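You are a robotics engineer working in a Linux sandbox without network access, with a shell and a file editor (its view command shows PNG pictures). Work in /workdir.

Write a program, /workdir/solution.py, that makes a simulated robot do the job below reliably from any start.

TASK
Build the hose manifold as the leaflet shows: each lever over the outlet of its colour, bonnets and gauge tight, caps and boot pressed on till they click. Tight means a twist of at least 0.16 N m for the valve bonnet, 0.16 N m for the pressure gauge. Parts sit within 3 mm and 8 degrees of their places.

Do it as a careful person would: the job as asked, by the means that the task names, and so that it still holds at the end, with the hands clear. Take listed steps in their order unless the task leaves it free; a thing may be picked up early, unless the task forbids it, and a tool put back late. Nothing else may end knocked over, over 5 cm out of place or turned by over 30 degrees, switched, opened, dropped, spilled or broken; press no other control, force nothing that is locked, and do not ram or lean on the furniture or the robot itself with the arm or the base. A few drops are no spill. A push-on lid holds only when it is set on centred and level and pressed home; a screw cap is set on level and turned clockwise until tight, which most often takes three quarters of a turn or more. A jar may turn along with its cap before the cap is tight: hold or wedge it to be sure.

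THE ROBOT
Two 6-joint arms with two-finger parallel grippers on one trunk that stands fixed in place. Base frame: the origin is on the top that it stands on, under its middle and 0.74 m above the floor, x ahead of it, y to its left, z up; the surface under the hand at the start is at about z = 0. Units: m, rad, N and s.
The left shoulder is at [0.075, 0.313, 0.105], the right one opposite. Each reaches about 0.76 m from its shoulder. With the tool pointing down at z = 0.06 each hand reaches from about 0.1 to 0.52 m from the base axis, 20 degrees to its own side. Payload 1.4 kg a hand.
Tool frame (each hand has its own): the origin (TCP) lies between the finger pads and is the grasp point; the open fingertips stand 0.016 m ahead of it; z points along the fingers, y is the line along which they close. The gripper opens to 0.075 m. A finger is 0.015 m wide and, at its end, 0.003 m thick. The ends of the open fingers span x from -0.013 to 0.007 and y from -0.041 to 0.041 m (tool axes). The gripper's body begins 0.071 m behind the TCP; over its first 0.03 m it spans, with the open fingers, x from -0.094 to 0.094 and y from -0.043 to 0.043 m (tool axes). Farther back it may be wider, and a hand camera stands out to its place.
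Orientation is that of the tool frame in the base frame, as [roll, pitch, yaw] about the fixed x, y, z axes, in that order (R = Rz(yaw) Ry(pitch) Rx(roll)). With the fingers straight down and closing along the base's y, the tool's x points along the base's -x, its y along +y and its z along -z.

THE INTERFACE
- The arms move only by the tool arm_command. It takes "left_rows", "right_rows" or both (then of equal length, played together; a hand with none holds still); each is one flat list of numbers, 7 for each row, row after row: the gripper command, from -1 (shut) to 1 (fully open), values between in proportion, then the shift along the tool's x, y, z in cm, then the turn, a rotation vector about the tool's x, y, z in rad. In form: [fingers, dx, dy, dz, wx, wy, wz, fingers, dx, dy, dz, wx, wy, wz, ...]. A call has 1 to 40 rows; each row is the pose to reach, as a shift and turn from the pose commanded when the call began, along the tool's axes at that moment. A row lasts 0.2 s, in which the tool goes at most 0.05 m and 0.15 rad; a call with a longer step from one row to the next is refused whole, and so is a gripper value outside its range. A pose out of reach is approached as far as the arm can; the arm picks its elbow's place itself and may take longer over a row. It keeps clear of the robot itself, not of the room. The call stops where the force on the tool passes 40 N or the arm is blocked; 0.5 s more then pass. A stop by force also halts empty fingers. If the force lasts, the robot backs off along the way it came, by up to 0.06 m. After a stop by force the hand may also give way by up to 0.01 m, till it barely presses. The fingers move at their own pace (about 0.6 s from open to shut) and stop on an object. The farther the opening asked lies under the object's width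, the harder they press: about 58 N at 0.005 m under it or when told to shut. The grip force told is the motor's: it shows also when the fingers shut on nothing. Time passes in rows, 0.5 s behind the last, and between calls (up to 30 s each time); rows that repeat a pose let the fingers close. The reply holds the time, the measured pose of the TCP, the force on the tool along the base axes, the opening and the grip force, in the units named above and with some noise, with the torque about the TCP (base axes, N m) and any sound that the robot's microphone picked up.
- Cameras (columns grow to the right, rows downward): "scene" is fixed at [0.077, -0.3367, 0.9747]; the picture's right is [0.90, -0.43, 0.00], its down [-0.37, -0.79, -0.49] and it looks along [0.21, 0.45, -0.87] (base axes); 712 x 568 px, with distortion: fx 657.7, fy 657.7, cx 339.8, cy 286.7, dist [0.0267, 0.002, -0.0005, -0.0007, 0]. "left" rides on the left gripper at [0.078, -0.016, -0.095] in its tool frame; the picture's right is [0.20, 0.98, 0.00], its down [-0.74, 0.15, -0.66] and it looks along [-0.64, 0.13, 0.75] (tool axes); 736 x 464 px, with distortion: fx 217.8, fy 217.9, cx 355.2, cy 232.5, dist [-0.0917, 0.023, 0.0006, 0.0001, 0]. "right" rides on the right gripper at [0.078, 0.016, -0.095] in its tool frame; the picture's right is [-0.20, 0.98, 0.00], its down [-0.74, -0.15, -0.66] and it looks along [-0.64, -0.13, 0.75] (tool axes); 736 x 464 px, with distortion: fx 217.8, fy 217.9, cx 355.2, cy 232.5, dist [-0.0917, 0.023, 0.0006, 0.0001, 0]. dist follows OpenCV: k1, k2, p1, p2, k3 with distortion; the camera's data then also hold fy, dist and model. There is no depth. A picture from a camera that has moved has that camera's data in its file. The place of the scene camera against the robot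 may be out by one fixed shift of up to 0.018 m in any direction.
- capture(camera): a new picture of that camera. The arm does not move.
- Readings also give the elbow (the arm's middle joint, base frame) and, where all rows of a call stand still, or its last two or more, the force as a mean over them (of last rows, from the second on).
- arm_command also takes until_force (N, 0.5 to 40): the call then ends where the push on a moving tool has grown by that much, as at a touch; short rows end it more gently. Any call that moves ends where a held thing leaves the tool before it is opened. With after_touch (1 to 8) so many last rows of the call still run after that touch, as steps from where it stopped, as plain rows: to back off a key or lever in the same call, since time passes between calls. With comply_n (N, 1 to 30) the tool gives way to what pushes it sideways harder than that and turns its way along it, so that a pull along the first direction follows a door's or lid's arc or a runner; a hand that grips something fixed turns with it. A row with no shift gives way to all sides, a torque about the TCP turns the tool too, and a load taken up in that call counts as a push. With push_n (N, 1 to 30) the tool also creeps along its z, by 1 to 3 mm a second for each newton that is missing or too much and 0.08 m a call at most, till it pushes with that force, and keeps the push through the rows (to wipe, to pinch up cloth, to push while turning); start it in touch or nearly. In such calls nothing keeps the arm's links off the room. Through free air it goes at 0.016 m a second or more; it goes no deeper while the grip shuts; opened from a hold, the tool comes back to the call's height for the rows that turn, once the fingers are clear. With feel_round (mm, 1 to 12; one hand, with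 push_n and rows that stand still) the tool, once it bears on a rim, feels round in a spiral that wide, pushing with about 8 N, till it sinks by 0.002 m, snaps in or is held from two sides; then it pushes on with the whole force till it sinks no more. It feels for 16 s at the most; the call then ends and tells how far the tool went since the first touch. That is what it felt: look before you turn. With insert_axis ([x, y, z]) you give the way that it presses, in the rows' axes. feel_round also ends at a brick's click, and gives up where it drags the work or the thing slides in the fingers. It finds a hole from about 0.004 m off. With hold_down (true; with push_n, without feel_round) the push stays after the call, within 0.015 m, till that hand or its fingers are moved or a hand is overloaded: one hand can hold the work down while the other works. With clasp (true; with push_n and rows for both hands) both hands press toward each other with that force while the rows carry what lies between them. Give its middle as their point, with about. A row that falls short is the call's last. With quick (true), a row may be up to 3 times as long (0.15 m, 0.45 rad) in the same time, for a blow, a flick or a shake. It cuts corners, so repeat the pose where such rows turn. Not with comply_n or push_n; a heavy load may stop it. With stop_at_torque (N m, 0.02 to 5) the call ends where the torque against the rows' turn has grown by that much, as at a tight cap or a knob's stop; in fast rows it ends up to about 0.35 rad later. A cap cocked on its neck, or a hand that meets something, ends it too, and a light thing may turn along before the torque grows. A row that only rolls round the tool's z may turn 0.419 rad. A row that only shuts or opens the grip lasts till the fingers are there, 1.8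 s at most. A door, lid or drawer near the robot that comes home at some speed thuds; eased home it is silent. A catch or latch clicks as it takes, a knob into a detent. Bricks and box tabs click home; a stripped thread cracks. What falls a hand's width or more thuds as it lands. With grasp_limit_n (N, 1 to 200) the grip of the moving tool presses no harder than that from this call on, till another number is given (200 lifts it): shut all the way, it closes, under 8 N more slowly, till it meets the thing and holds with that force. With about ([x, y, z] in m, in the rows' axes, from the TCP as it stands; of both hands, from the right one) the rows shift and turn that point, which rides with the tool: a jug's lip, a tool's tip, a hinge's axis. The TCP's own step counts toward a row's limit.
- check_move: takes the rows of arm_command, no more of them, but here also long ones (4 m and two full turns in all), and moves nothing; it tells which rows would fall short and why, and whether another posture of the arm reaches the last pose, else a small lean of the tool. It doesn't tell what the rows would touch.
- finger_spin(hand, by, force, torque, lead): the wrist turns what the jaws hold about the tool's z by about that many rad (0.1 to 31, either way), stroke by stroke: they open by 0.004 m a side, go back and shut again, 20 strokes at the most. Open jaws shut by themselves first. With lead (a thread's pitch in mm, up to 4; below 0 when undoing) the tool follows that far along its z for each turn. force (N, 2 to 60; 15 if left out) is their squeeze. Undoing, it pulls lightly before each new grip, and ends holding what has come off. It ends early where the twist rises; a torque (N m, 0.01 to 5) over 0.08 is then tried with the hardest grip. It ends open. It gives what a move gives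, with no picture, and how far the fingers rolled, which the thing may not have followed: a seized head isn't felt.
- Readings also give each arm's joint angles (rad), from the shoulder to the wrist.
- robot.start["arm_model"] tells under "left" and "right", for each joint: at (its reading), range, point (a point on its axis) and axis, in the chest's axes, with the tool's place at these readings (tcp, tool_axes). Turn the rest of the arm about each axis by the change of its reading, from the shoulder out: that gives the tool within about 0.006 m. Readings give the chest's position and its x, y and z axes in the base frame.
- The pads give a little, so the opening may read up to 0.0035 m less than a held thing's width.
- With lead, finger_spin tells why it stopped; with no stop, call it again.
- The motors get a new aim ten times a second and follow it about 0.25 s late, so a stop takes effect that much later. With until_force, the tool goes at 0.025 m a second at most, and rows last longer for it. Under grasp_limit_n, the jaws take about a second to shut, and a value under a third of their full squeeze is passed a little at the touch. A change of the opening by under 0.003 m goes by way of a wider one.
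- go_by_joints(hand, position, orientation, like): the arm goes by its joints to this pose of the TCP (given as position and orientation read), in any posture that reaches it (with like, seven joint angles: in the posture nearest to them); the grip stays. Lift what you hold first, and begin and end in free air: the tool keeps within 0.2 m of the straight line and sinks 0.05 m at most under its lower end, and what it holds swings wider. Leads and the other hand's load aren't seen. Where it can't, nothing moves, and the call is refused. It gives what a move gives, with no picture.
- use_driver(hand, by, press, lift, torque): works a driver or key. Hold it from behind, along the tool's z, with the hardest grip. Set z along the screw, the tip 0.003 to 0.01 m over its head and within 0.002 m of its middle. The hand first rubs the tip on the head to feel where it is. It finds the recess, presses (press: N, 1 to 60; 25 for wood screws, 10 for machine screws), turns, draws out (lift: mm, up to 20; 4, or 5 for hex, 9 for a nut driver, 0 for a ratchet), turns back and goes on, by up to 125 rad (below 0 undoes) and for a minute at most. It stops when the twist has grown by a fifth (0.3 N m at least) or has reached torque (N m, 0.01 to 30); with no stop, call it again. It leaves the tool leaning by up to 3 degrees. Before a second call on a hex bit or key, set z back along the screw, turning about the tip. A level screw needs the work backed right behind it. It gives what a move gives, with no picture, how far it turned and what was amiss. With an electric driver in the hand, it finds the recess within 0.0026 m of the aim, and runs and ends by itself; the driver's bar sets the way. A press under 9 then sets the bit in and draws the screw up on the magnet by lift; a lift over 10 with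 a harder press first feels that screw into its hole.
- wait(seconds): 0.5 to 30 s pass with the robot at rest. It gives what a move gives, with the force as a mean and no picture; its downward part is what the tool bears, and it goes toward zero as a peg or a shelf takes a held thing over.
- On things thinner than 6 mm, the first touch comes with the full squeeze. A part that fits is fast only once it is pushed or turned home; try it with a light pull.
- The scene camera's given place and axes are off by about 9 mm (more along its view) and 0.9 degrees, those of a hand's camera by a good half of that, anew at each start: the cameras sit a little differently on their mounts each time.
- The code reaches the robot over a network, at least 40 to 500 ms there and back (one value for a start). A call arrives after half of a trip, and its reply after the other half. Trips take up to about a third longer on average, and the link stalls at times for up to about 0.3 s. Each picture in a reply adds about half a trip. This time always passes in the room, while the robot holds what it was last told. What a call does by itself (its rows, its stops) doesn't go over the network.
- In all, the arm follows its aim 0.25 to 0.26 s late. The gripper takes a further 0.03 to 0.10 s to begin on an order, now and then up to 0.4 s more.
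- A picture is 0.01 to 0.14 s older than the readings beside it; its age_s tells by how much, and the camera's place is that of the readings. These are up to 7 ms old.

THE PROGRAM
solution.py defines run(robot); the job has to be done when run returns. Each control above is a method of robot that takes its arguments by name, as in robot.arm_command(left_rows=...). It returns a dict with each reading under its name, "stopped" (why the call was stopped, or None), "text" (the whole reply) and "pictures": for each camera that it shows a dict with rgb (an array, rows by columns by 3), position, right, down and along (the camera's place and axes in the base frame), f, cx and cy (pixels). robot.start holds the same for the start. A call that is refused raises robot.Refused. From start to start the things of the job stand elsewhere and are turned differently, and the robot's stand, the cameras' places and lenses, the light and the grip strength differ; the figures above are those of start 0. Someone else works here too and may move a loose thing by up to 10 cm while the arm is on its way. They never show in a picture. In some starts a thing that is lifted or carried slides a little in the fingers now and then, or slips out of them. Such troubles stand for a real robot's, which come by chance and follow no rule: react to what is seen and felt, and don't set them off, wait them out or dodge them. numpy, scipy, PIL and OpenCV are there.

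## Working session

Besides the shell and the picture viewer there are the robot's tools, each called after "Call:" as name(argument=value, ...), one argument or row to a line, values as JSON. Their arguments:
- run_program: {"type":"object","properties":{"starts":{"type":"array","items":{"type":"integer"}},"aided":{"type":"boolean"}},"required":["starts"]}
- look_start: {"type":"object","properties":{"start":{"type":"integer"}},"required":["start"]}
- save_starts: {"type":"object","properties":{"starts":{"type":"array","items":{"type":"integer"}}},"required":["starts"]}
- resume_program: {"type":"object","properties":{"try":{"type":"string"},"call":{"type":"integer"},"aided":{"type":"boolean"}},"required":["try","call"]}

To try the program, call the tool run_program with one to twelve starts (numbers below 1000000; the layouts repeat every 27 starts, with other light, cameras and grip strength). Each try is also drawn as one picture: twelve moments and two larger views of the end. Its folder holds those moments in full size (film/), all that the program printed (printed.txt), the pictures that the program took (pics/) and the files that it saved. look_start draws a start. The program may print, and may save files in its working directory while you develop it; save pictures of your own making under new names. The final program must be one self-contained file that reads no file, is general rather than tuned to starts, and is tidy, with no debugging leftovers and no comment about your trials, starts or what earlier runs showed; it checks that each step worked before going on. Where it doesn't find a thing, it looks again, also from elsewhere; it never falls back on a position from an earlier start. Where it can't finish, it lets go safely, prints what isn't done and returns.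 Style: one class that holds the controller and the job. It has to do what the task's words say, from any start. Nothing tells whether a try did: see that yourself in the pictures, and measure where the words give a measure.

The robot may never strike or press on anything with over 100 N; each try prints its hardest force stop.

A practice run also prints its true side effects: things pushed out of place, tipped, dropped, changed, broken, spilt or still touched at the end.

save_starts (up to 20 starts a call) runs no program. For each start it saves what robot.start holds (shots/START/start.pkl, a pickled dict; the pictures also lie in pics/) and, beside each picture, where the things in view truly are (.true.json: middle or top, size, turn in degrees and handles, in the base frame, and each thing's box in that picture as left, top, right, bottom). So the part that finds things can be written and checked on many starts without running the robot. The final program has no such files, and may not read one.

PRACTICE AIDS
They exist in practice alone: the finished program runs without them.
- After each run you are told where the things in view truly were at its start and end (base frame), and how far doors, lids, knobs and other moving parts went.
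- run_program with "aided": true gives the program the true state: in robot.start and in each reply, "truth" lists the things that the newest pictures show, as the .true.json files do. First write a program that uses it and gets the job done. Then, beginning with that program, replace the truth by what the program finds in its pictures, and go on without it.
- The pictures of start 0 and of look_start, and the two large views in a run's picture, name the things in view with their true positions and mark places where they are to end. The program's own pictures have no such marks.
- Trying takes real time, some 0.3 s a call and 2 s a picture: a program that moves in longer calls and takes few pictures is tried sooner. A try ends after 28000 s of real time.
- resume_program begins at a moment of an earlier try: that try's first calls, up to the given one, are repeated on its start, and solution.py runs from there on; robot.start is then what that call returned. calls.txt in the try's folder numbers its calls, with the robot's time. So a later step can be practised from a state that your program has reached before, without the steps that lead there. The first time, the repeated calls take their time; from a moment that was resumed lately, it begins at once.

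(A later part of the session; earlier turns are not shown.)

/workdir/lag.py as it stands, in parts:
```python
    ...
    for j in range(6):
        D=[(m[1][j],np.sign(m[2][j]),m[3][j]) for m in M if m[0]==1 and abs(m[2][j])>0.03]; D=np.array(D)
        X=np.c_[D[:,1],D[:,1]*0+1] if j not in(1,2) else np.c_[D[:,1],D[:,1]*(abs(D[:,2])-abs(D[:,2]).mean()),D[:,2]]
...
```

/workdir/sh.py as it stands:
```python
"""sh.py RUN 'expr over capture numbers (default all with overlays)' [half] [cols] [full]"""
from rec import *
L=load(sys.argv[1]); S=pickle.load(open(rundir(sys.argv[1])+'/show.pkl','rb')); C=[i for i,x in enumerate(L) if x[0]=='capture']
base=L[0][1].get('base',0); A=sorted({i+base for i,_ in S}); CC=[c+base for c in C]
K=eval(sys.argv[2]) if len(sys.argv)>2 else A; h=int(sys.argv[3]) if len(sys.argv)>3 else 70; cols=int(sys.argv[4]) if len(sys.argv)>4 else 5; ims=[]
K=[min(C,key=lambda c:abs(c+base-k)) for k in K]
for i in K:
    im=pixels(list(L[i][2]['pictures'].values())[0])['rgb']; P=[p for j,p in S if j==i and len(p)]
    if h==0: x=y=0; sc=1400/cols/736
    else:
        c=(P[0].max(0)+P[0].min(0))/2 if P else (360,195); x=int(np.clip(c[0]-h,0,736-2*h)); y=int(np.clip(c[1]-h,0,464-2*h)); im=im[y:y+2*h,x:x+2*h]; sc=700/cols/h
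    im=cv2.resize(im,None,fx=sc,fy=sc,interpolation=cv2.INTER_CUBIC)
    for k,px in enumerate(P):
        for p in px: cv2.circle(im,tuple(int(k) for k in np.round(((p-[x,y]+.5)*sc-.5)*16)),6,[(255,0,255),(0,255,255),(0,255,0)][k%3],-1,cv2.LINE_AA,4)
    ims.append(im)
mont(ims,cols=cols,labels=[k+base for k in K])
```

```bash
cd /workdir && sed -i 's/; D=np.array(D)$/; D=np.array(D)\n        if len(D)<4: continue/' lag.py && python3 lag.py
```

```text
0 24  |[ 5.8 -2.4] 4.6 |[18.3  3.6 -0.7] 6.4 |[18.6 28.1 -0.6] 9.9 |[5.2 4.6] 4.9 |[20.1  1.1] 9.4
1 24  |[6.1 1.2] 3.2 |[15.   0.7  0.1] 6.9 |[ 18.3 -15.2  -0.4] 7.1 |[ 7.8 -3.8] 5.4 |[22.3  1.7] 2.1
2 24  |[6.7 0.6] 2.9 |[14.  1. -0.] 3.5 |[16.  3.  0.] 6.0 |[10.6 -4.9] 5.4 |[18.8  0.4] 3.2
3 24  |[5.9 0.9] 2.2 |[16.2  1.3  0.1] 4.7 |[20.8  4.  -0.7] 5.9 |[ 8.2 -3.2] 7.1 |[18.7  1.4] 2.6
4 24  |[ 6.4 -1.4] 2.6 |[18.   3.4 -0.8] 3.1 |[16.7 -8.7 -0.4] 4.6 |[ 6.3 -2.7] 5.0 |[20.3  0.7] 8.5
5 24  |[5.7 0.1] 4.2 |[17.5  0.4 -0.3] 3.8 |[16.9 12.4  0.1] 5.9 |[12.6 -3.5] 1.3 |[17.4  1. ] 10.9
6 24  |[5.6 0.6] 3.1 |[16.1  2.6 -0.5] 3.4 |[14.9 15.4 -0.8] 3.4 |[11.5  1. ] 3.4 |[20.4  2.8] 8.5
7 24  |[ 5.2 -1.1] 3.3 |[16.7  1.6  0.1] 6.1 |[18.8 -8.4 -0.9] 9.0 |[ 7.3 -4.4] 3.2 |[18.7  1.7] 10.3
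10 24  |[4.2 0.7] 3.4 |[14.8  3.1 -0.8] 2.6 |[14.2 36.   0.1] 3.6 |[13.2 -3.9] 4.0 |[21.1  0.2] 10.1
11 24  |[ 3.9 -1.3] 3.0 |[17.3  0.3  0.1] 2.8 |[18.1 -7.3 -0.9] 7.7 |[1.9 4.4] 7.4 |[17.5  0.6] 8.4
15 24  |[ 5.8 -0.4] 2.7 |[17.1  1.5 -0.3] 3.2 |[ 18.3 -13.3  -0.7] 7.2 |[ 8.9 -1. ] 5.3 |[14.8  1.4] 10.9
19 24  |[8.  1.3] 4.4 |[17.   2.  -0.2] 3.7 |[14.9 15.5 -0.1] 10.5 |[8.7 0.2] 7.0 |[17.3  1.4] 11.5
[0.     6.4975 5.1506 0.2418 0.0924 0.0093] [0.     9.2073 5.2443 0.4395 0.2695 0.0261]
```

```bash
cd /workdir && for r in 016 018 020 022 024; do echo "=== $r"; cat runs/${r}_start0/solution.py; done; head -50 runs/020_start0/out.txt
```

```text
=== 016
import sys; sys.path.insert(0,'/workdir')
from main import *
import rec
def run(robot):
    b=rec.start(robot,('13','survey')); a=b.left
    try:
        seats=sorted([t for t in b.things if t.kind=='seat'],key=lambda t:-t.middle[1])
        plug=min([t for t in b.things if t.kind=='plug'],key=lambda t:norm(t.middle-a.base))
        az=lambda p:bearing(p-a.base); T=rad(16)
        b.pick(a,plug,az(plug.middle),T); b.truth('plug')
        S=seats[0].frame[:3,3]
        b.fly(a,hand_pose(S+UP*(0.072+0.012+0.06),az(S),T))
        t=Record(solids=SHAPES['seat'],frame=seats[0].frame,play=(0,0,0),pivot=(0,0,0.072))
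        ok=b.enter(a,t,0.072); b.say('entered',ok); b.look(a); b.truth('plug'); b.keep('in')
        if ok:
            for k in range(3):
                b.glide(a,moved(b.tip(a),-UP*0.014),0.005,free=False); b.say(b.held_foot(a),a.aim-a.q); b.look(a); b.truth('plug')
            b.set_jaws(a,0.025); b.glide(a,moved(b.tip(a),UP*0.05)); b.look(a); b.truth('plug'); b.keep('plug')
    finally: rec.finish(b)
=== 018
import sys; sys.path.insert(0,'/workdir')
from main import *
import rec
def run(robot):
    b=rec.start(robot,('17','ring')); a=b.left
    try:
        seats=sorted([t for t in b.things if t.kind=='seat'],key=lambda t:-t.middle[1])
        az=lambda p:bearing(p-a.base); T=rad(16)
        S=seats[0].frame[:3,3]
        th=min([t for t in b.things if t.kind=='bonnet'],key=lambda t:norm(t.middle-a.base))
        b.pick(a,th,az(th.middle),T); b.truth('bonnet')
        b.fly(a,b.grip_pose(S+UP*0.13,az(S)))
        t=Record(solids=SHAPES['seat']+placed(SHAPES['plug'],upright(UP*0.016,rad(-4)))+placed(SHAPES['ring'],upright(UP*0.064)),frame=seats[0].frame,play=(0,0,0),pivot=(0,0,0.072))
        b.aim_at(a,t); b.truth('bonnet')
        for lev in np.arange(0.112,0.06,-0.007):
            b.glide(a,b.grip_pose(t.frame[:3,3]+UP*lev,az(S)),0.005,free=False); b.say('lev',lev,b.held_foot(a),a.aim-a.q)
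            b.steer(a,t.frame[:3,3],0.0006,point=b.held.frame[:3,3],tries=3)
            b.aim_at(a,t); b.truth('bonnet')
        b.keep('bonneton')
        b.set_jaws(a,0.065); b.look(a); b.truth('bonnet'); b.t=t; b.keep('bonnet')
    finally: rec.finish(b)
=== 020
import sys; sys.path.insert(0,'/workdir')
from main import *
import rec
def run(robot):
    b=rec.start(robot,('19','tight')); a=b.left
    try:
        az=lambda p:bearing(p-a.base); T=rad(16); S=b.t.frame[:3,3]; z=0.075; done=0
        P=lambda y:hand_pose(S+UP*z,az(S)+rad(y),T)
        for stroke in range(8):
            b.follow(a,b.joint_path(a,[P(y) for y in np.linspace(-45,45,14)],a.q),0.066,rest=2)
            b.set_jaws(a,0); b.look(a); b.say('stroke',stroke,a.width,b.tip(a)[:3,3]); b.truth('bonnet'); out=[]
            for y in np.arange(40,-46,-5):
                b.follow(a,b.joint_path(a,[P(y)],a.q),free=False,rest=0)
                out.append('%d/%.2f'%(1000*(a.aim-a.q)[5],b.reply['left_torque'][2]))
                s=[l for l in b.reply['text'].split('\n') if 'sound' in l or 'heard' in l]
                if s: out.append(str(s))
                if abs((a.aim-a.q)[5])>0.16: done=1; break
            b.say(' '.join(out)); b.look(a); b.truth('bonnet'); b.say(b.tip(a)[:3,3],a.aim-a.q)
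            b.set_jaws(a,0.066)
            if done: break
        b.look(a); b.truth('bonnet'); b.keep('tight')
    finally: rec.finish(b)
=== 022
import sys; sys.path.insert(0,'/workdir')
from main import *
import rec
def run(robot):
    b=rec.start(robot,('21','gaugein')); a=b.left
    def snd():
        s=[l for l in b.reply['text'].split('\n') if not l.startswith(('time','left','right','chest','taken'))]
        if s: b.say('   >>',s)
    try:
        az=lambda p:bearing(p-a.base); T=rad(22); S=b.t.frame[:3,3]
        b.set_jaws(a,0.058)
        def see():
            v=b.look(a); f,sc=fit(v,SHAPES['gauge'],upright(S+UP*0.074),[0.002,0.002,0.004,.02,.02,0],5); b.say('  gauge',f[:3,3],f[:2,2],sc); b.show(v,SHAPES['gauge'],f)
        see(); C=b.tip(a)[:3,3]*[1,1,0]+UP*0.096
        P=lambda y:hand_pose(C,az(S)+rad(y),T)
        y=0
        for stroke in range(22):
            b.follow(a,b.joint_path(a,[P(y) for y in np.linspace(y,35,11)],a.q),rest=2); b.set_jaws(a,0)
            path=b.joint_path(a,[P(y) for y in np.arange(32,-36,-4)],a.q)
            aims=[q+b.lead_for(a,q-p) for p,q in zip([a.q]+path,path)]
            ok=b.drive(a,aims,stop_at_torque=0.25); y=np.degrees(bearing(-b.tip(a)[:3,0])-az(S))
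            b.say('stroke',stroke,ok,b.reply['left_torque'][2],b.tip(a)[:3,3],'yaw %.0f'%y,a.width); snd()
            if not ok:
                for k in range(1,8):
                    b.follow(a,b.joint_path(a,[P(y-2*k)],a.q),free=False); b.say('   more',b.reply['left_torque'][2],'yaw %.1f'%np.degrees(bearing(-b.tip(a)[:3,0])-az(S))); snd()
                    if b.reply['left_torque'][2]>0.6: break
                y=np.degrees(bearing(-b.tip(a)[:3,0])-az(S))
                if b.reply['left_torque'][2]>0.6: break
            b.set_jaws(a,0.058)
            if stroke%4==0: see()
        b.set_jaws(a,0.058); see(); b.keep('gauge')
    finally: rec.finish(b)
=== 024
import sys; sys.path.insert(0,'/workdir')
from main import *
import rec
def run(robot):
    b=rec.start(robot,('23','boot')); a=b.left
    try:
        az=lambda p:bearing(p-a.base); T=rad(24); S=np.array([0.5238,0.1658,0.0705])
        def see():
            v=b.look(a); f,sc=fit(v,SHAPES['boot'],upright(S+UP*0.021),[0.002,0.002,0.004,.05,.05,0],5); b.say('  boot',f[:3,3],f[:2,2],sc); b.show(v,SHAPES['boot'],f)
        b.glide(a,hand_pose(S+UP*0.05,az(S),T)); b.glide(a,hand_pose(S+UP*0.028,az(S),T)); b.steer(a,S+UP*0.028,0.001,(1,3,4)); see()
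        b.set_jaws(a,0)
        for F in (15,20,25,30,35): b.press(a,F)
        b.set_jaws(a,0.068); see()
        b.glide(a,hand_pose(S+UP*0.05,az(S),T),opening=0.044); b.steer(a,S+polar(az(S),0.008),0.001); b.dip(a,0.012); b.look(a)
        for F in (15,25,35): b.press(a,F,(0.008,0,0))
        b.dip(a,-0.01); b.set_jaws(a,0.068); see()
        b.keep('boot')
    finally: rec.finish(b)
371 stroke 0 0.0502 [436.7 256.9 77.1]
371     TRUTH bonnet [0.441, 0.267, 0.075] 73 0 [0.064, 0.086]
389 -33/0.15 -31/0.12 -42/0.09 -35/0.10 -38/0.14 -37/0.14 -40/0.15 -36/0.13 -40/0.13 -43/0.12 -39/0.14 -41/0.14 -40/0.14 -35/0.15 -39/0.13 -42/0.15 -35/0.15 -37/0.13
390     TRUTH bonnet [0.441, 0.267, 0.074] -16 0 [0.063, 0.085]
390 [437.2 255.6 76.1] [6.2 18.5 -20.8 16.0 -6.4 -28.6]
394 stroke 1 0.0502 [436.2 256.1 76.4]
394     TRUTH bonnet [0.441, 0.267, 0.074] -16 0 [0.063, 0.085]
412 -37/0.11 -33/0.12 -35/0.12 -34/0.13 -33/0.15 -41/0.16 -36/0.10 -39/0.11 -32/0.12 -35/0.15 -42/0.09 -42/0.14 -43/0.09 -42/0.13 -40/0.16 -40/0.14 -42/0.15 -37/0.12
413     TRUTH bonnet [0.441, 0.267, 0.074] -105 0 [0.063, 0.085]
413 [436.8 256.2 75.6] [4.8 16.3 -19.2 12.7 -11.5 -28.2]
417 stroke 2 0.0502 [436.3 256.3 76.7]
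417     TRUTH bonnet [0.441, 0.267, 0.074] -105 0 [0.063, 0.085]
435 -45/0.12 -42/0.12 -39/0.13 -43/0.10 -38/0.13 -37/0.12 -28/0.11 -36/0.14 -30/0.13 -38/0.16 -41/0.11 -41/0.17 -41/0.14 -44/0.16 -45/0.15 -48/0.19 -36/0.12 -37/0.13
436     TRUTH bonnet [0.441, 0.267, 0.073] 165 0 [0.062, 0.084]
436 [437.1 257.0 75.8] [-0.8 20.8 -25.0 18.8 -10.3 -24.8]
440 stroke 3 0.0506 [436.6 256.6 76.4]
440     TRUTH bonnet [0.441, 0.267, 0.073] 165 0 [0.062, 0.084]
458 -34/0.11 -39/0.12 -38/0.10 -37/0.15 -35/0.13 -34/0.16 -33/0.11 -34/0.12 -37/0.11 -36/0.18 -39/0.10 -40/0.13 -42/0.17 -44/0.16 -33/0.14 -50/0.20 -41/0.24 -51/0.31
459     TRUTH bonnet [0.441, 0.267, 0.073] 76 0 [0.062, 0.084]
459 [437.3 255.6 75.8] [8.3 15.1 -15.8 12.3 -9.2 -37.6]
463 stroke 4 0.0506 [436.9 256.7 75.8]
463     TRUTH bonnet [0.441, 0.267, 0.073] 76 0 [0.062, 0.084]
482 -56/0.31 -60/0.42 -62/0.42 -133/1.28 -140/1.27 -111/0.56 -111/0.99 -110/0.88 -48/0.45 -77/0.53 -45/0.31 -73/0.61 -1/0.01 -32/0.18 -36/0.19 -40/0.15 -36/0.12 -39/0.14
483     TRUTH bonnet [0.441, 0.267, 0.073] 70 0 [0.062, 0.084]
483 [414.7 274.5 78.1] [12.2 27.6 -22.3 -104.0 -91.4 -31.3]
487 stroke 5 0.0509 [437.1 256.6 76.9]
487     TRUTH bonnet [0.441, 0.267, 0.073] 67 0 [0.062, 0.084]
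506 -63/0.38 -74/0.46 -103/0.88 -147/1.31 -159/1.30 -108/0.59 -111/0.94 -99/0.01 -58/0.47 -34/-0.07 -42/0.26 -76/0.58 -1/-0.01 -24/0.10 -37/0.06 -39/0.17 -36/0.14 -34/0.09
507     TRUTH bonnet [0.441, 0.267, 0.073] 65 0 [0.062, 0.084]
507 [415.0 274.1 78.3] [14.7 25.5 -17.8 -108.2 -82.5 -22.9]
511 stroke 6 0.0509 [437.2 256.3 76.7]
511     TRUTH bonnet [0.441, 0.267, 0.073] 63 0 [0.062, 0.084]
516 -91/0.83 -92/0.44 -106/0.85 -135/1.34 -164/1.35
517     TRUTH bonnet [0.441, 0.267, 0.073] 63 0 [0.062, 0.084]
517 [435.2 256.1 75.9] [-2.5 21.2 9.3 -26.6 -24.6 -143.3]
519     TRUTH bonnet [0.441, 0.267, 0.073] 63 0 [0.062, 0.084]
519 == checkpoint tight
```

```bash
cd /workdir && for r in 016 017 018 022 024; do echo "=== $r"; cut -c1-150 runs/${r}_start0/out.txt | head -48; done; tail -22 runs/020_start0/out.txt
```

```text
=== 016
52   pick look True [176.8 567.2 0.0] tip miss [-0.6 0.1 0.4]
52     local [0.6 0.1 -0.0] depth z -0.001405
54   pick look True [177.0 567.3 0.0] tip miss [-2.9 -2.1 -3.3]
54     local [0.7 0.7 -0.0] depth z -0.0007183
58   at grasp [-0.2 -0.7 -0.4]
60   width 0.0134 [16.1 0.0 57.4]
61     held 0.80 [15.3 0.8 57.1] axis [8.0 30.5]
61     TRUTH plug [0.173, 0.57, 0.077] 69 2 [0.024, 0.13]
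63     held 0.63 [15.4 0.8 57.1] axis [53.0 -3.4]
63     target 0.76 [437.0 257.3 0.0] [0.0 -0.0] miss [-3.7 -4.2 77.4]
71    hover [0.1 0.0 -1.2] calls 4
72    peck 0 [-0.4 0.4 -3.1] lag [-1.8 20.4 -1.2 -4.6 -2.2 0.2]
72 entered True
73     TRUTH plug [0.44, 0.265, 0.123] -4 2 [0.071, 0.176]
73 == checkpoint in
74 [436.8 257.3 69.2] [-2.1 15.3 22.7 -26.3 -0.7 0.1]
75     TRUTH plug [0.438, 0.265, 0.124] -4 1 [0.072, 0.176]
76 [439.3 257.4 51.7] [-3.0 -23.4 5.4 2.8 -5.2 -1.6]
77     TRUTH plug [0.441, 0.266, 0.105] -4 1 [0.053, 0.157]
78 [439.6 257.9 33.1] [-0.4 -7.7 -1.4 2.8 -1.5 -0.4]
79     TRUTH plug [0.441, 0.266, 0.087] -4 1 [0.034, 0.139]
82     TRUTH plug [0.441, 0.267, 0.068] -4 0 [0.016, 0.12]
82 == checkpoint plug
=== 017
88 press [440.9 257.2 124.9] [-2.1 24.0 -7.3 1.6 -1.5 1.0] [-3.0, 0.0, 0.4]
88    sound: [] None
89 press [440.9 257.2 122.3] [-1.6 36.5 -5.5 0.1 -1.6 -0.6] [-5.6, 1.0, 2.7]
89    sound: [] None
90 press [441.1 256.7 122.2] [-2.3 39.9 -0.5 -3.3 -0.0 0.6] [-8.0, 1.3, 0.9]
90    sound: [] None
91 press [443.3 256.6 122.1] [-1.2 57.8 12.4 -7.8 -1.0 0.7] [-7.1, 0.0, 6.9]
91    sound: [] None
92 press [443.7 256.7 121.3] [-0.9 77.9 20.2 -22.1 -1.1 -0.8] [-8.5, 1.8, 10.3]
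92    sound: [] None
94     TRUTH plug [0.441, 0.267, 0.068] -4 0 [0.016, 0.12]
96   pick look True [316.3 473.8 0.0] tip miss [-1.0 1.8 2.7]
96     local [0.9 0.1 0.0] depth z -0.001008
98   pick look True [316.5 473.8 0.0] tip miss [-1.8 -0.4 -3.2]
98     local [0.5 -1.0 -0.0] depth z -0.001682
103   at grasp [0.8 0.4 0.4]
105   width 0.0307 [2.6 0.0 5.9]
106     held 0.64 [1.3 0.7 6.3] axis [13.8 6.1]
106     TRUTH ring [0.318, 0.483, 0.038] 70 0 [0.031, 0.046]
108     held 0.62 [1.3 0.8 6.3] axis [17.3 1.5]
108     target 0.63 [436.5 256.6 0.0] [0.0 -0.0] miss [-1.0 0.5 129.0]
108     TRUTH ring [0.439, 0.267, 0.136] 29 1 [0.129, 0.144]
110     held 0.71 [1.3 0.9 6.3] axis [11.7 -7.2]
110     target 0.67 [436.9 256.9 0.0] [0.0 0.0] miss [-1.4 0.8 115.4]
113    hover [-0.0 -0.0 4.2] calls 3
114    peck 0 [0.0 0.2 -3.4] lag [-1.1 30.2 -6.2 0.4 -2.0 0.8]
115     held 0.70 [1.3 0.8 6.3] axis [28.3 -2.9]
115     depth fix 3.5
115     target 0.69 [436.1 258.1 -0.0] [0.0 -0.0] miss [-3.1 -1.3 110.5]
119    hover [-0.1 -0.2 6.8] calls 3
120    peck 1 [-0.2 -0.5 -8.7] lag [-2.7 14.7 -5.3 -1.1 -2.6 -0.5]
120 entered True
121     held 0.54 [4.4 -0.2 2.6] axis [60.1 -10.0]
121     target 0.63 [436.3 258.0 -0.0] [0.0 -0.0] miss [-0.7 -0.6 101.7]
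121     TRUTH ring [0.443, 0.267, 0.107] 29 0 [0.1, 0.114]
123     held 0.62 [4.4 -0.9 2.7] axis [16.2 1.8]
123     target 0.67 [436.8 258.3 -0.0] [0.0 -0.0] miss [-2.2 -0.9 92.6]
134    hover [-0.9 -0.4 3.0] calls 7
135    peck 0 [-2.0 -0.8 -6.2] lag [-1.5 23.8 -8.1 -1.0 1.5 0.6]
135 entered True
136     held 0.60 [4.0 -0.7 2.4] axis [21.7 -2.5]
136     target 0.47 [436.1 257.6 0.0] [0.0 -0.0] miss [-1.1 0.3 84.3]
136     TRUTH ring [0.442, 0.268, 0.089] 29 2 [0.081, 0.097]
136 == checkpoint ringon
138     held 0.63 [4.7 -1.1 2.9] axis [6.9 -1.7]
138     target 0.44 [436.9 257.6 0.0] [0.0 -0.0] miss [-3.2 -0.4 72.5]
138     TRUTH ring [0.441, 0.268, 0.078] 29 3 [0.07, 0.086]
141     TRUTH ring [0.442, 0.267, 0.071] 29 0 [0.064, 0.078]
=== 018
143   pick look True [237.1 370.4 0.0] tip miss [0.2 -1.7 0.9]
143     local [0.1 0.2 -0.0] depth z -0.0006378
146   pick look True [237.1 370.4 0.0] tip miss [-1.9 -2.1 15.7]
146     local [0.2 0.6 -0.0] depth z -0.0001984
150   at grasp [-0.2 0.2 0.6]
152   width 0.0512 [0.9 0.0 8.5]
153     held 0.78 [0.2 0.4 8.3] axis [-3.0 -2.1]
153     TRUTH bonnet [0.236, 0.378, 0.04] 92 0 [0.029, 0.051]
155     held 0.71 [0.1 0.5 8.2] axis [-0.6 -13.1]
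155     target 0.58 [437.4 256.7 0.0] [0.0 -0.0] miss [7.8 -2.5 131.1]
155     TRUTH bonnet [0.448, 0.264, 0.142] 63 1 [0.131, 0.154]
156 lev 0.112 [438.2 256.9 105.4] [-9.1 -34.3 15.7 -13.1 -15.7 -0.1]
158     held 0.78 [0.2 0.6 8.2] axis [31.2 -1.2]
158     target 0.60 [437.1 257.6 0.0] [0.0 -0.0] miss [0.5 -1.0 105.0]
158     TRUTH bonnet [0.441, 0.266, 0.116] 63 1 [0.104, 0.127]
159 lev 0.105 [436.7 257.9 97.4] [-5.4 -36.3 14.6 -16.4 9.5 3.1]
160     held 0.78 [0.2 0.5 8.2] axis [21.6 0.5]
160     target 0.56 [437.6 258.7 0.0] [0.0 -0.0] miss [-0.2 -1.0 97.9]
160     TRUTH bonnet [0.44, 0.266, 0.108] 63 1 [0.097, 0.12]
161 lev 0.098 [437.7 258.8 90.5] [-7.2 -37.2 16.2 -15.3 6.5 -9.8]
162     held 0.76 [0.1 0.5 8.2] axis [21.0 -1.4]
162     target 0.63 [437.3 258.7 0.0] [0.0 -0.0] miss [0.9 -0.3 90.3]
162     TRUTH bonnet [0.441, 0.267, 0.101] 63 0 [0.089, 0.112]
163 lev 0.091 [437.3 258.2 82.4] [-3.2 -32.6 5.2 -4.7 5.0 -0.8]
164     held 0.67 [0.1 0.5 8.2] axis [13.2 -0.1]
164     target 0.53 [437.7 257.2 0.0] [0.0 -0.0] miss [0.0 0.6 82.6]
164     TRUTH bonnet [0.441, 0.267, 0.093] 63 1 [0.082, 0.104]
165 lev 0.084 [438.4 256.3 79.8] [3.0 -27.5 15.7 -12.1 9.6 9.0]
169     held 0.71 [0.1 0.5 8.2] axis [18.0 -1.9]
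169     target 0.51 [436.7 256.9 0.0] [0.0 0.0] miss [-0.5 0.8 79.0]
169     TRUTH bonnet [0.439, 0.267, 0.09] 63 0 [0.079, 0.101]
170 lev 0.077 [436.7 256.4 73.2] [2.9 -31.4 22.6 -20.8 -1.1 -1.0]
171     held 0.74 [0.1 0.6 8.2] axis [11.1 -5.1]
171     target 0.40 [436.8 255.7 0.0] [0.0 0.0] miss [0.4 -0.5 73.1]
171     TRUTH bonnet [0.44, 0.267, 0.084] 63 1 [0.072, 0.095]
172 lev 0.07 [438.2 258.3 68.1] [-5.7 -28.0 25.4 -19.3 -15.4 -8.4]
176     held 0.83 [0.2 0.6 8.3] axis [-8.3 10.9]
176     target 0.48 [436.8 256.8 0.0] [0.0 0.0] miss [1.0 1.0 67.9]
176     TRUTH bonnet [0.441, 0.267, 0.079] 63 0 [0.068, 0.09]
177 lev 0.063 [437.6 256.6 67.4] [6.6 18.6 19.2 -18.0 15.0 12.2]
181     held 0.82 [0.2 0.5 8.3] axis [-10.6 13.5]
181     target 0.48 [436.9 256.6 0.0] [0.0 0.0] miss [1.1 1.0 67.8]
181     TRUTH bonnet [0.441, 0.267, 0.079] 63 0 [0.068, 0.09]
181 == checkpoint bonneton
183     TRUTH bonnet [0.441, 0.267, 0.079] 63 0 [0.068, 0.09]
183 == checkpoint bonnet
=== 022
635   gauge [523.8 165.4 76.4] [-10.8 11.0] 0.67381734
638 stroke 0 True 0.15 [526.7 162.2 100.4] yaw -30 0.0426
640   gauge [522.9 164.6 76.4] [4.5 18.4] 0.63736635
643 stroke 1 True 0.12 [525.9 163.0 99.1] yaw -31 0.0426
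647 stroke 2 True 0.14 [525.8 163.2 101.1] yaw -30 0.0426
651 stroke 3 True 0.14 [526.2 162.6 100.2] yaw -30 0.0426
655 stroke 4 True 0.13 [526.0 163.3 100.2] yaw -30 0.0426
657   gauge [523.3 164.6 75.2] [6.7 18.7] 0.64112747
660 stroke 5 True 0.11 [525.8 163.3 98.4] yaw -30 0.0426
664 stroke 6 True 0.11 [527.1 162.1 98.7] yaw -30 0.0426
668 stroke 7 True 0.16 [525.9 163.2 97.0] yaw -30 0.0426
672 stroke 8 True 0.13 [525.6 163.6 96.5] yaw -30 0.0426
674   gauge [523.9 164.3 73.8] [2.9 21.4] 0.65279037
677 stroke 9 True 0.1 [525.6 163.7 94.8] yaw -31 0.0426
681 stroke 10 True 0.11 [526.0 163.4 94.5] yaw -30 0.0426
685 stroke 11 True 0.11 [525.9 163.1 96.4] yaw -31 0.0426
689 stroke 12 True 0.1 [526.0 162.9 94.7] yaw -31 0.0429
691   gauge [523.7 164.5 73.1] [4.5 20.5] 0.6583336
694 stroke 13 True 0.11 [525.8 163.3 95.9] yaw -31 0.0426
698 stroke 14 True 0.12 [526.0 163.1 95.7] yaw -31 0.0426
702 stroke 15 True 0.14 [526.5 162.7 95.0] yaw -31 0.0429
706 stroke 16 True 0.15 [526.3 162.8 96.2] yaw -30 0.0426
708   gauge [523.5 164.5 72.2] [-4.7 19.2] 0.6631043
711 stroke 17 True 0.09 [525.8 163.3 95.1] yaw -31 0.0426
715 stroke 18 True 0.12 [526.6 162.6 95.1] yaw -31 0.0426
719 stroke 19 True 0.1 [526.2 163.0 95.5] yaw -31 0.0426
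723 stroke 20 True 0.12 [525.9 163.1 95.6] yaw -31 0.0426
725   gauge [523.5 164.4 71.2] [-1.8 19.7] 0.6749057
728 stroke 21 False -0.09 [527.2 164.5 96.5] yaw 4 0.0426
728    >> ['stopped in row 10 (left hand): the torque grew by the amount asked; the commanded pose is now the measured one']
729    more 0.27 yaw 3.9
730    more 0.37 yaw 3.1
731    more 0.53 yaw 1.6
732    more 0.92 yaw 1.5
734   gauge [523.8 165.9 70.5] [-9.7 6.0] 0.65135926
734 == checkpoint gauge
=== 024
788   boot [523.3 165.3 92.1] [7.6 11.0] 0.6954335
790    >> heard: snap
790    press 15 [521.7 165.4 92.5] [-6.3, 1.5, 13.0]
792    press 20 [520.3 164.4 91.2] [-1.1, 0.8, 20.2]
794    press 25 [519.4 165.6 85.7] [-1.7, 1.5, 22.4]
796    press 30 [518.7 166.4 83.9] [-3.7, 0.6, 25.3]
798    >> stops so far: 1
798    >> stopped in row 7 (left hand): the arm was blocked; the commanded pose is now the measured one
798    press 35 [523.4 164.1 94.7] [-0.1, -0.2, 4.5]
799    >> stops so far: 1
800    >> stops so far: 1
801   boot [523.1 166.2 90.5] [9.1 8.3] 0.73557615
802    >> heard: pop
802    >> stops so far: 1
803    >> stops so far: 1
804    >> stops so far: 1
805    >> stops so far: 1
806    >> stops so far: 1
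807    >> stops so far: 1
808    >> stops so far: 1
809    >> stops so far: 1
810    >> heard: snap
810    >> stops so far: 1
812    >> stops so far: 1
812    press 15 [521.6 165.8 89.9] [-2.7, 0.5, 17.9]
813    >> stops so far: 1
814    >> stops so far: 1
814    press 25 [517.9 165.1 81.8] [1.2, -0.8, 26.3]
815    >> stops so far: 1
816    >> stops so far: 2
816    >> stopped in row 6 (left hand): the arm was blocked; the commanded pose is now the measured one
816    press 35 [522.4 164.6 92.2] [-0.3, -0.4, 4.9]
817    >> stops so far: 2
818    >> stops so far: 2
819    >> stops so far: 2
820   boot [523.0 164.1 90.7] [6.5 6.9] 0.6845742
820 == checkpoint boot
440 stroke 3 0.0506 [436.6 256.6 76.4]
440     TRUTH bonnet [0.441, 0.267, 0.073] 165 0 [0.062, 0.084]
458 -34/0.11 -39/0.12 -38/0.10 -37/0.15 -35/0.13 -34/0.16 -33/0.11 -34/0.12 -37/0.11 -36/0.18 -39/0.10 -40/0.13 -42/0.17 -44/0.16 -33/0.14 -50/0.20 -41/0.24 -51/0.31
459     TRUTH bonnet [0.441, 0.267, 0.073] 76 0 [0.062, 0.084]
459 [437.3 255.6 75.8] [8.3 15.1 -15.8 12.3 -9.2 -37.6]
463 stroke 4 0.0506 [436.9 256.7 75.8]
463     TRUTH bonnet [0.441, 0.267, 0.073] 76 0 [0.062, 0.084]
482 -56/0.31 -60/0.42 -62/0.42 -133/1.28 -140/1.27 -111/0.56 -111/0.99 -110/0.88 -48/0.45 -77/0.53 -45/0.31 -73/0.61 -1/0.01 -32/0.18 -36/0.19 -40/0.15 -36/0.12 -39/0.14
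483     TRUTH bonnet [0.441, 0.267, 0.073] 70 0 [0.062, 0.084]
483 [414.7 274.5 78.1] [12.2 27.6 -22.3 -104.0 -91.4 -31.3]
487 stroke 5 0.0509 [437.1 256.6 76.9]
487     TRUTH bonnet [0.441, 0.267, 0.073] 67 0 [0.062, 0.084]
506 -63/0.38 -74/0.46 -103/0.88 -147/1.31 -159/1.30 -108/0.59 -111/0.94 -99/0.01 -58/0.47 -34/-0.07 -42/0.26 -76/0.58 -1/-0.01 -24/0.10 -37/0.06 -39/0.17 -36/0.14 -34/0.09
507     TRUTH bonnet [0.441, 0.267, 0.073] 65 0 [0.062, 0.084]
507 [415.0 274.1 78.3] [14.7 25.5 -17.8 -108.2 -82.5 -22.9]
511 stroke 6 0.0509 [437.2 256.3 76.7]
511     TRUTH bonnet [0.441, 0.267, 0.073] 63 0 [0.062, 0.084]
516 -91/0.83 -92/0.44 -106/0.85 -135/1.34 -164/1.35
517     TRUTH bonnet [0.441, 0.267, 0.073] 63 0 [0.062, 0.084]
517 [435.2 256.1 75.9] [-2.5 21.2 9.3 -26.6 -24.6 -143.3]
519     TRUTH bonnet [0.441, 0.267, 0.073] 63 0 [0.062, 0.084]
519 == checkpoint tight
```

```bash
cd /workdir && cp -r src old/src_v1 && python3 t1.py 12.0 12.6 2>&1 | cut -c1-420; cat runs/021_start0/out.txt | cut -c1-140 | head -60
```

```text
12.0 time 38 [([-0.2, -0.6, -0.4, 0.6, -2.4, 2.9], [-3.2, -4.0, -5.2]), ([-0.6, 0.2, -0.9, 3.0, 0.2, -3.1], [4.1, -4.0, 3.9])]
  truth err [ 4.2  8.9 11.1 12.9] resid 0.67
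   plu 3.8 2.4 1.6 0.2L | rin 2.3 1.7 1.5 0.3 | bon 5.3 4.6 4.3 | gau 0.9 0.3L | boo 5.0 | col 5.6 5.1 4.8 0.3 0.3 | gre 1.3 0.2 | yel 3.3 0.2 | blu 3.8 0.3 | cap 3.7 3.6 1.9 0.9 0.5 | sta 5.1 | sea 4.5 4.1 3.7 0.2 | por 3.2 0.3
12.6 time 31 [([0.0, -0.0, -0.6, 2.7, -0.2, 0.1], [4.1, -6.3, 17.1]), ([0.1, -0.9, 0.4, 3.0, 1.0, 0.5], [0.4, 0.8, 4.3])]
  truth err [ 4.1 10.9 13.9 14.4] resid 0.66
   plu 2.0 1.6 1.2L 0.2L 0.2L | rin 2.3 1.6 0.9 | bon 2.5 2.4 1.6 | gau 1.3 0.2L | boo 4.4 | col 5.6 3.9 3.2 0.2 0.2 | gre 1.2 0.4 | yel 1.7 0.2 | blu 4.0 | cap 6.7 4.5 2.6 0.4 0.3 | sta 4.3 | sea 2.1 1.4 1.2 0.2 | por 2.6 0.2
522   pick look True [258.9 121.4 -0.0] tip miss [-1.7 0.7 1.0]
522     local [2.2 -1.3 0.0] depth z 0.00105
524   pick look True [259.1 121.2 -0.0] tip miss [-0.2 1.8 -3.0]
524     local [3.5 -0.9 0.0] depth z 0.0006189
525   at grasp [0.8 0.2 0.3]
527   width 0.0429 [8.7 0.0 20.6]
528     held 0.65 [8.7 0.2 20.1] axis [-4.7 -0.5]
530     held 0.80 [8.5 0.3 20.0] axis [27.4 -17.5]
530     target 0.83 [523.3 166.1 -0.0] [0.0 0.0] miss [-1.2 4.3 79.3]
537    hover [-0.4 -0.0 0.3] calls 3
538    peck 0 [-0.8 -0.3 -1.1] lag [-1.0 29.9 -6.2 -1.1 0.5 0.8]
539     held 0.77 [8.5 0.6 20.0] axis [26.0 -5.7]
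539     depth fix 1.2
539     target 0.80 [521.6 164.8 -0.0] [0.0 0.0] miss [-0.1 1.3 79.4]
547    hover [2.2 -0.4 -3.1] calls 7
548    peck 1 [2.2 -0.8 -3.7] lag [-1.0 22.4 -3.2 -2.1 0.6 0.8]
549     held 0.66 [9.8 0.9 18.5] axis [-6.4 -11.6]
549     depth fix 3.9
549     target 0.91 [521.9 164.7 -0.0] [0.0 0.0] miss [-1.7 0.3 78.5]
560    hover [-1.5 0.5 0.1] calls 7
561    peck 2 [-1.6 0.5 -0.9] lag [-0.2 28.9 -4.0 -1.9 0.4 0.6]
562     held 0.68 [13.2 -0.1 15.2] axis [8.0 -5.8]
562     depth fix 2.0
562     target 0.99 [521.8 164.9 -0.0] [0.0 0.0] miss [-4.8 0.4 79.4]
570    hover [-4.2 1.2 0.7] calls 7
571    peck 3 [-4.5 0.7 0.1] lag [-1.4 27.6 2.2 -7.6 0.2 0.4]
572     held 0.56 [15.6 -0.7 13.0] axis [20.1 -0.1]
572     depth fix 0.8
572     target 0.93 [522.1 164.8 -0.0] [0.0 0.0] miss [-6.3 0.5 79.4]
580    hover [-5.8 1.0 1.0] calls 7
581    peck 4 [-6.5 0.2 -0.2] lag [-1.5 31.5 -6.0 -1.9 2.3 0.4]
582     held 0.57 [16.5 -1.3 12.2] axis [27.0 4.3]
582     depth fix 0.4
582     target 0.98 [521.7 164.6 -0.0] [0.0 0.0] miss [-6.9 0.1 79.4]
590    hover [-5.9 2.0 0.8] calls 7
591    peck 5 [-6.7 0.9 0.2] lag [-2.1 29.2 -0.0 -6.8 2.7 1.7]
592     held 0.58 [17.0 -1.5 11.8] axis [30.2 7.8]
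592     depth fix 0.0
592     target 0.97 [522.2 165.3 -0.0] [0.0 0.0] miss [-7.2 -0.0 79.4]
600    hover [-6.8 -0.3 0.9] calls 7
601    peck 6 [-7.5 -0.3 -0.2] lag [0.2 31.0 -4.9 -3.6 2.8 1.9]
602     held 0.57 [17.1 -1.2 11.7] axis [30.1 6.0]
602     depth fix 0.0
602     target 0.97 [522.1 165.1 -0.0] [0.0 0.0] miss [-7.2 0.2 79.4]
610    hover [-6.5 1.2 0.8] calls 7
611    peck 7 [-7.0 1.2 0.1] lag [-0.1 30.1 -2.3 -5.4 1.7 1.6]
612     held 0.57 [17.1 -1.3 11.7] axis [31.4 9.1]
612     depth fix 0.2
612     target 0.91 [521.9 166.1 -0.0] [0.0 0.0] miss [-7.2 0.1 79.4]
620    hover [-6.9 -0.5 1.1] calls 7
621    peck 8 [-7.4 -0.9 0.2] lag [0.6 31.5 -4.6 -3.1 5.0 -0.5]
622     held 0.54 [17.4 -1.2 11.5] axis [31.5 6.2]
622     depth fix 0.0
622     target 0.88 [521.9 164.9 -0.0] [0.0 0.0] miss [-7.3 0.1 79.4]
630    hover [-6.6 0.8 0.7] calls 7
631    peck 9 [-7.3 0.4 0.2] lag [-0.3 30.9 -3.5 -4.4 3.7 1.5]
631 False
632 [514.7 165.6 79.8] [0.7 21.8 -2.3 -3.3 0.5 0.4]
633     held 0.56 [17.5 -1.1 11.5] axis [31.7 4.9]
633     target 0.89 [522.1 165.2 -0.0] [0.0 0.0] miss [-7.5 0.3 79.5]
```

```bash
cd /workdir && python3 sh.py 21 'CC[1:2]+CC[3:5]+CC[-1:]' 0 2
```

```text
(no output)
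```

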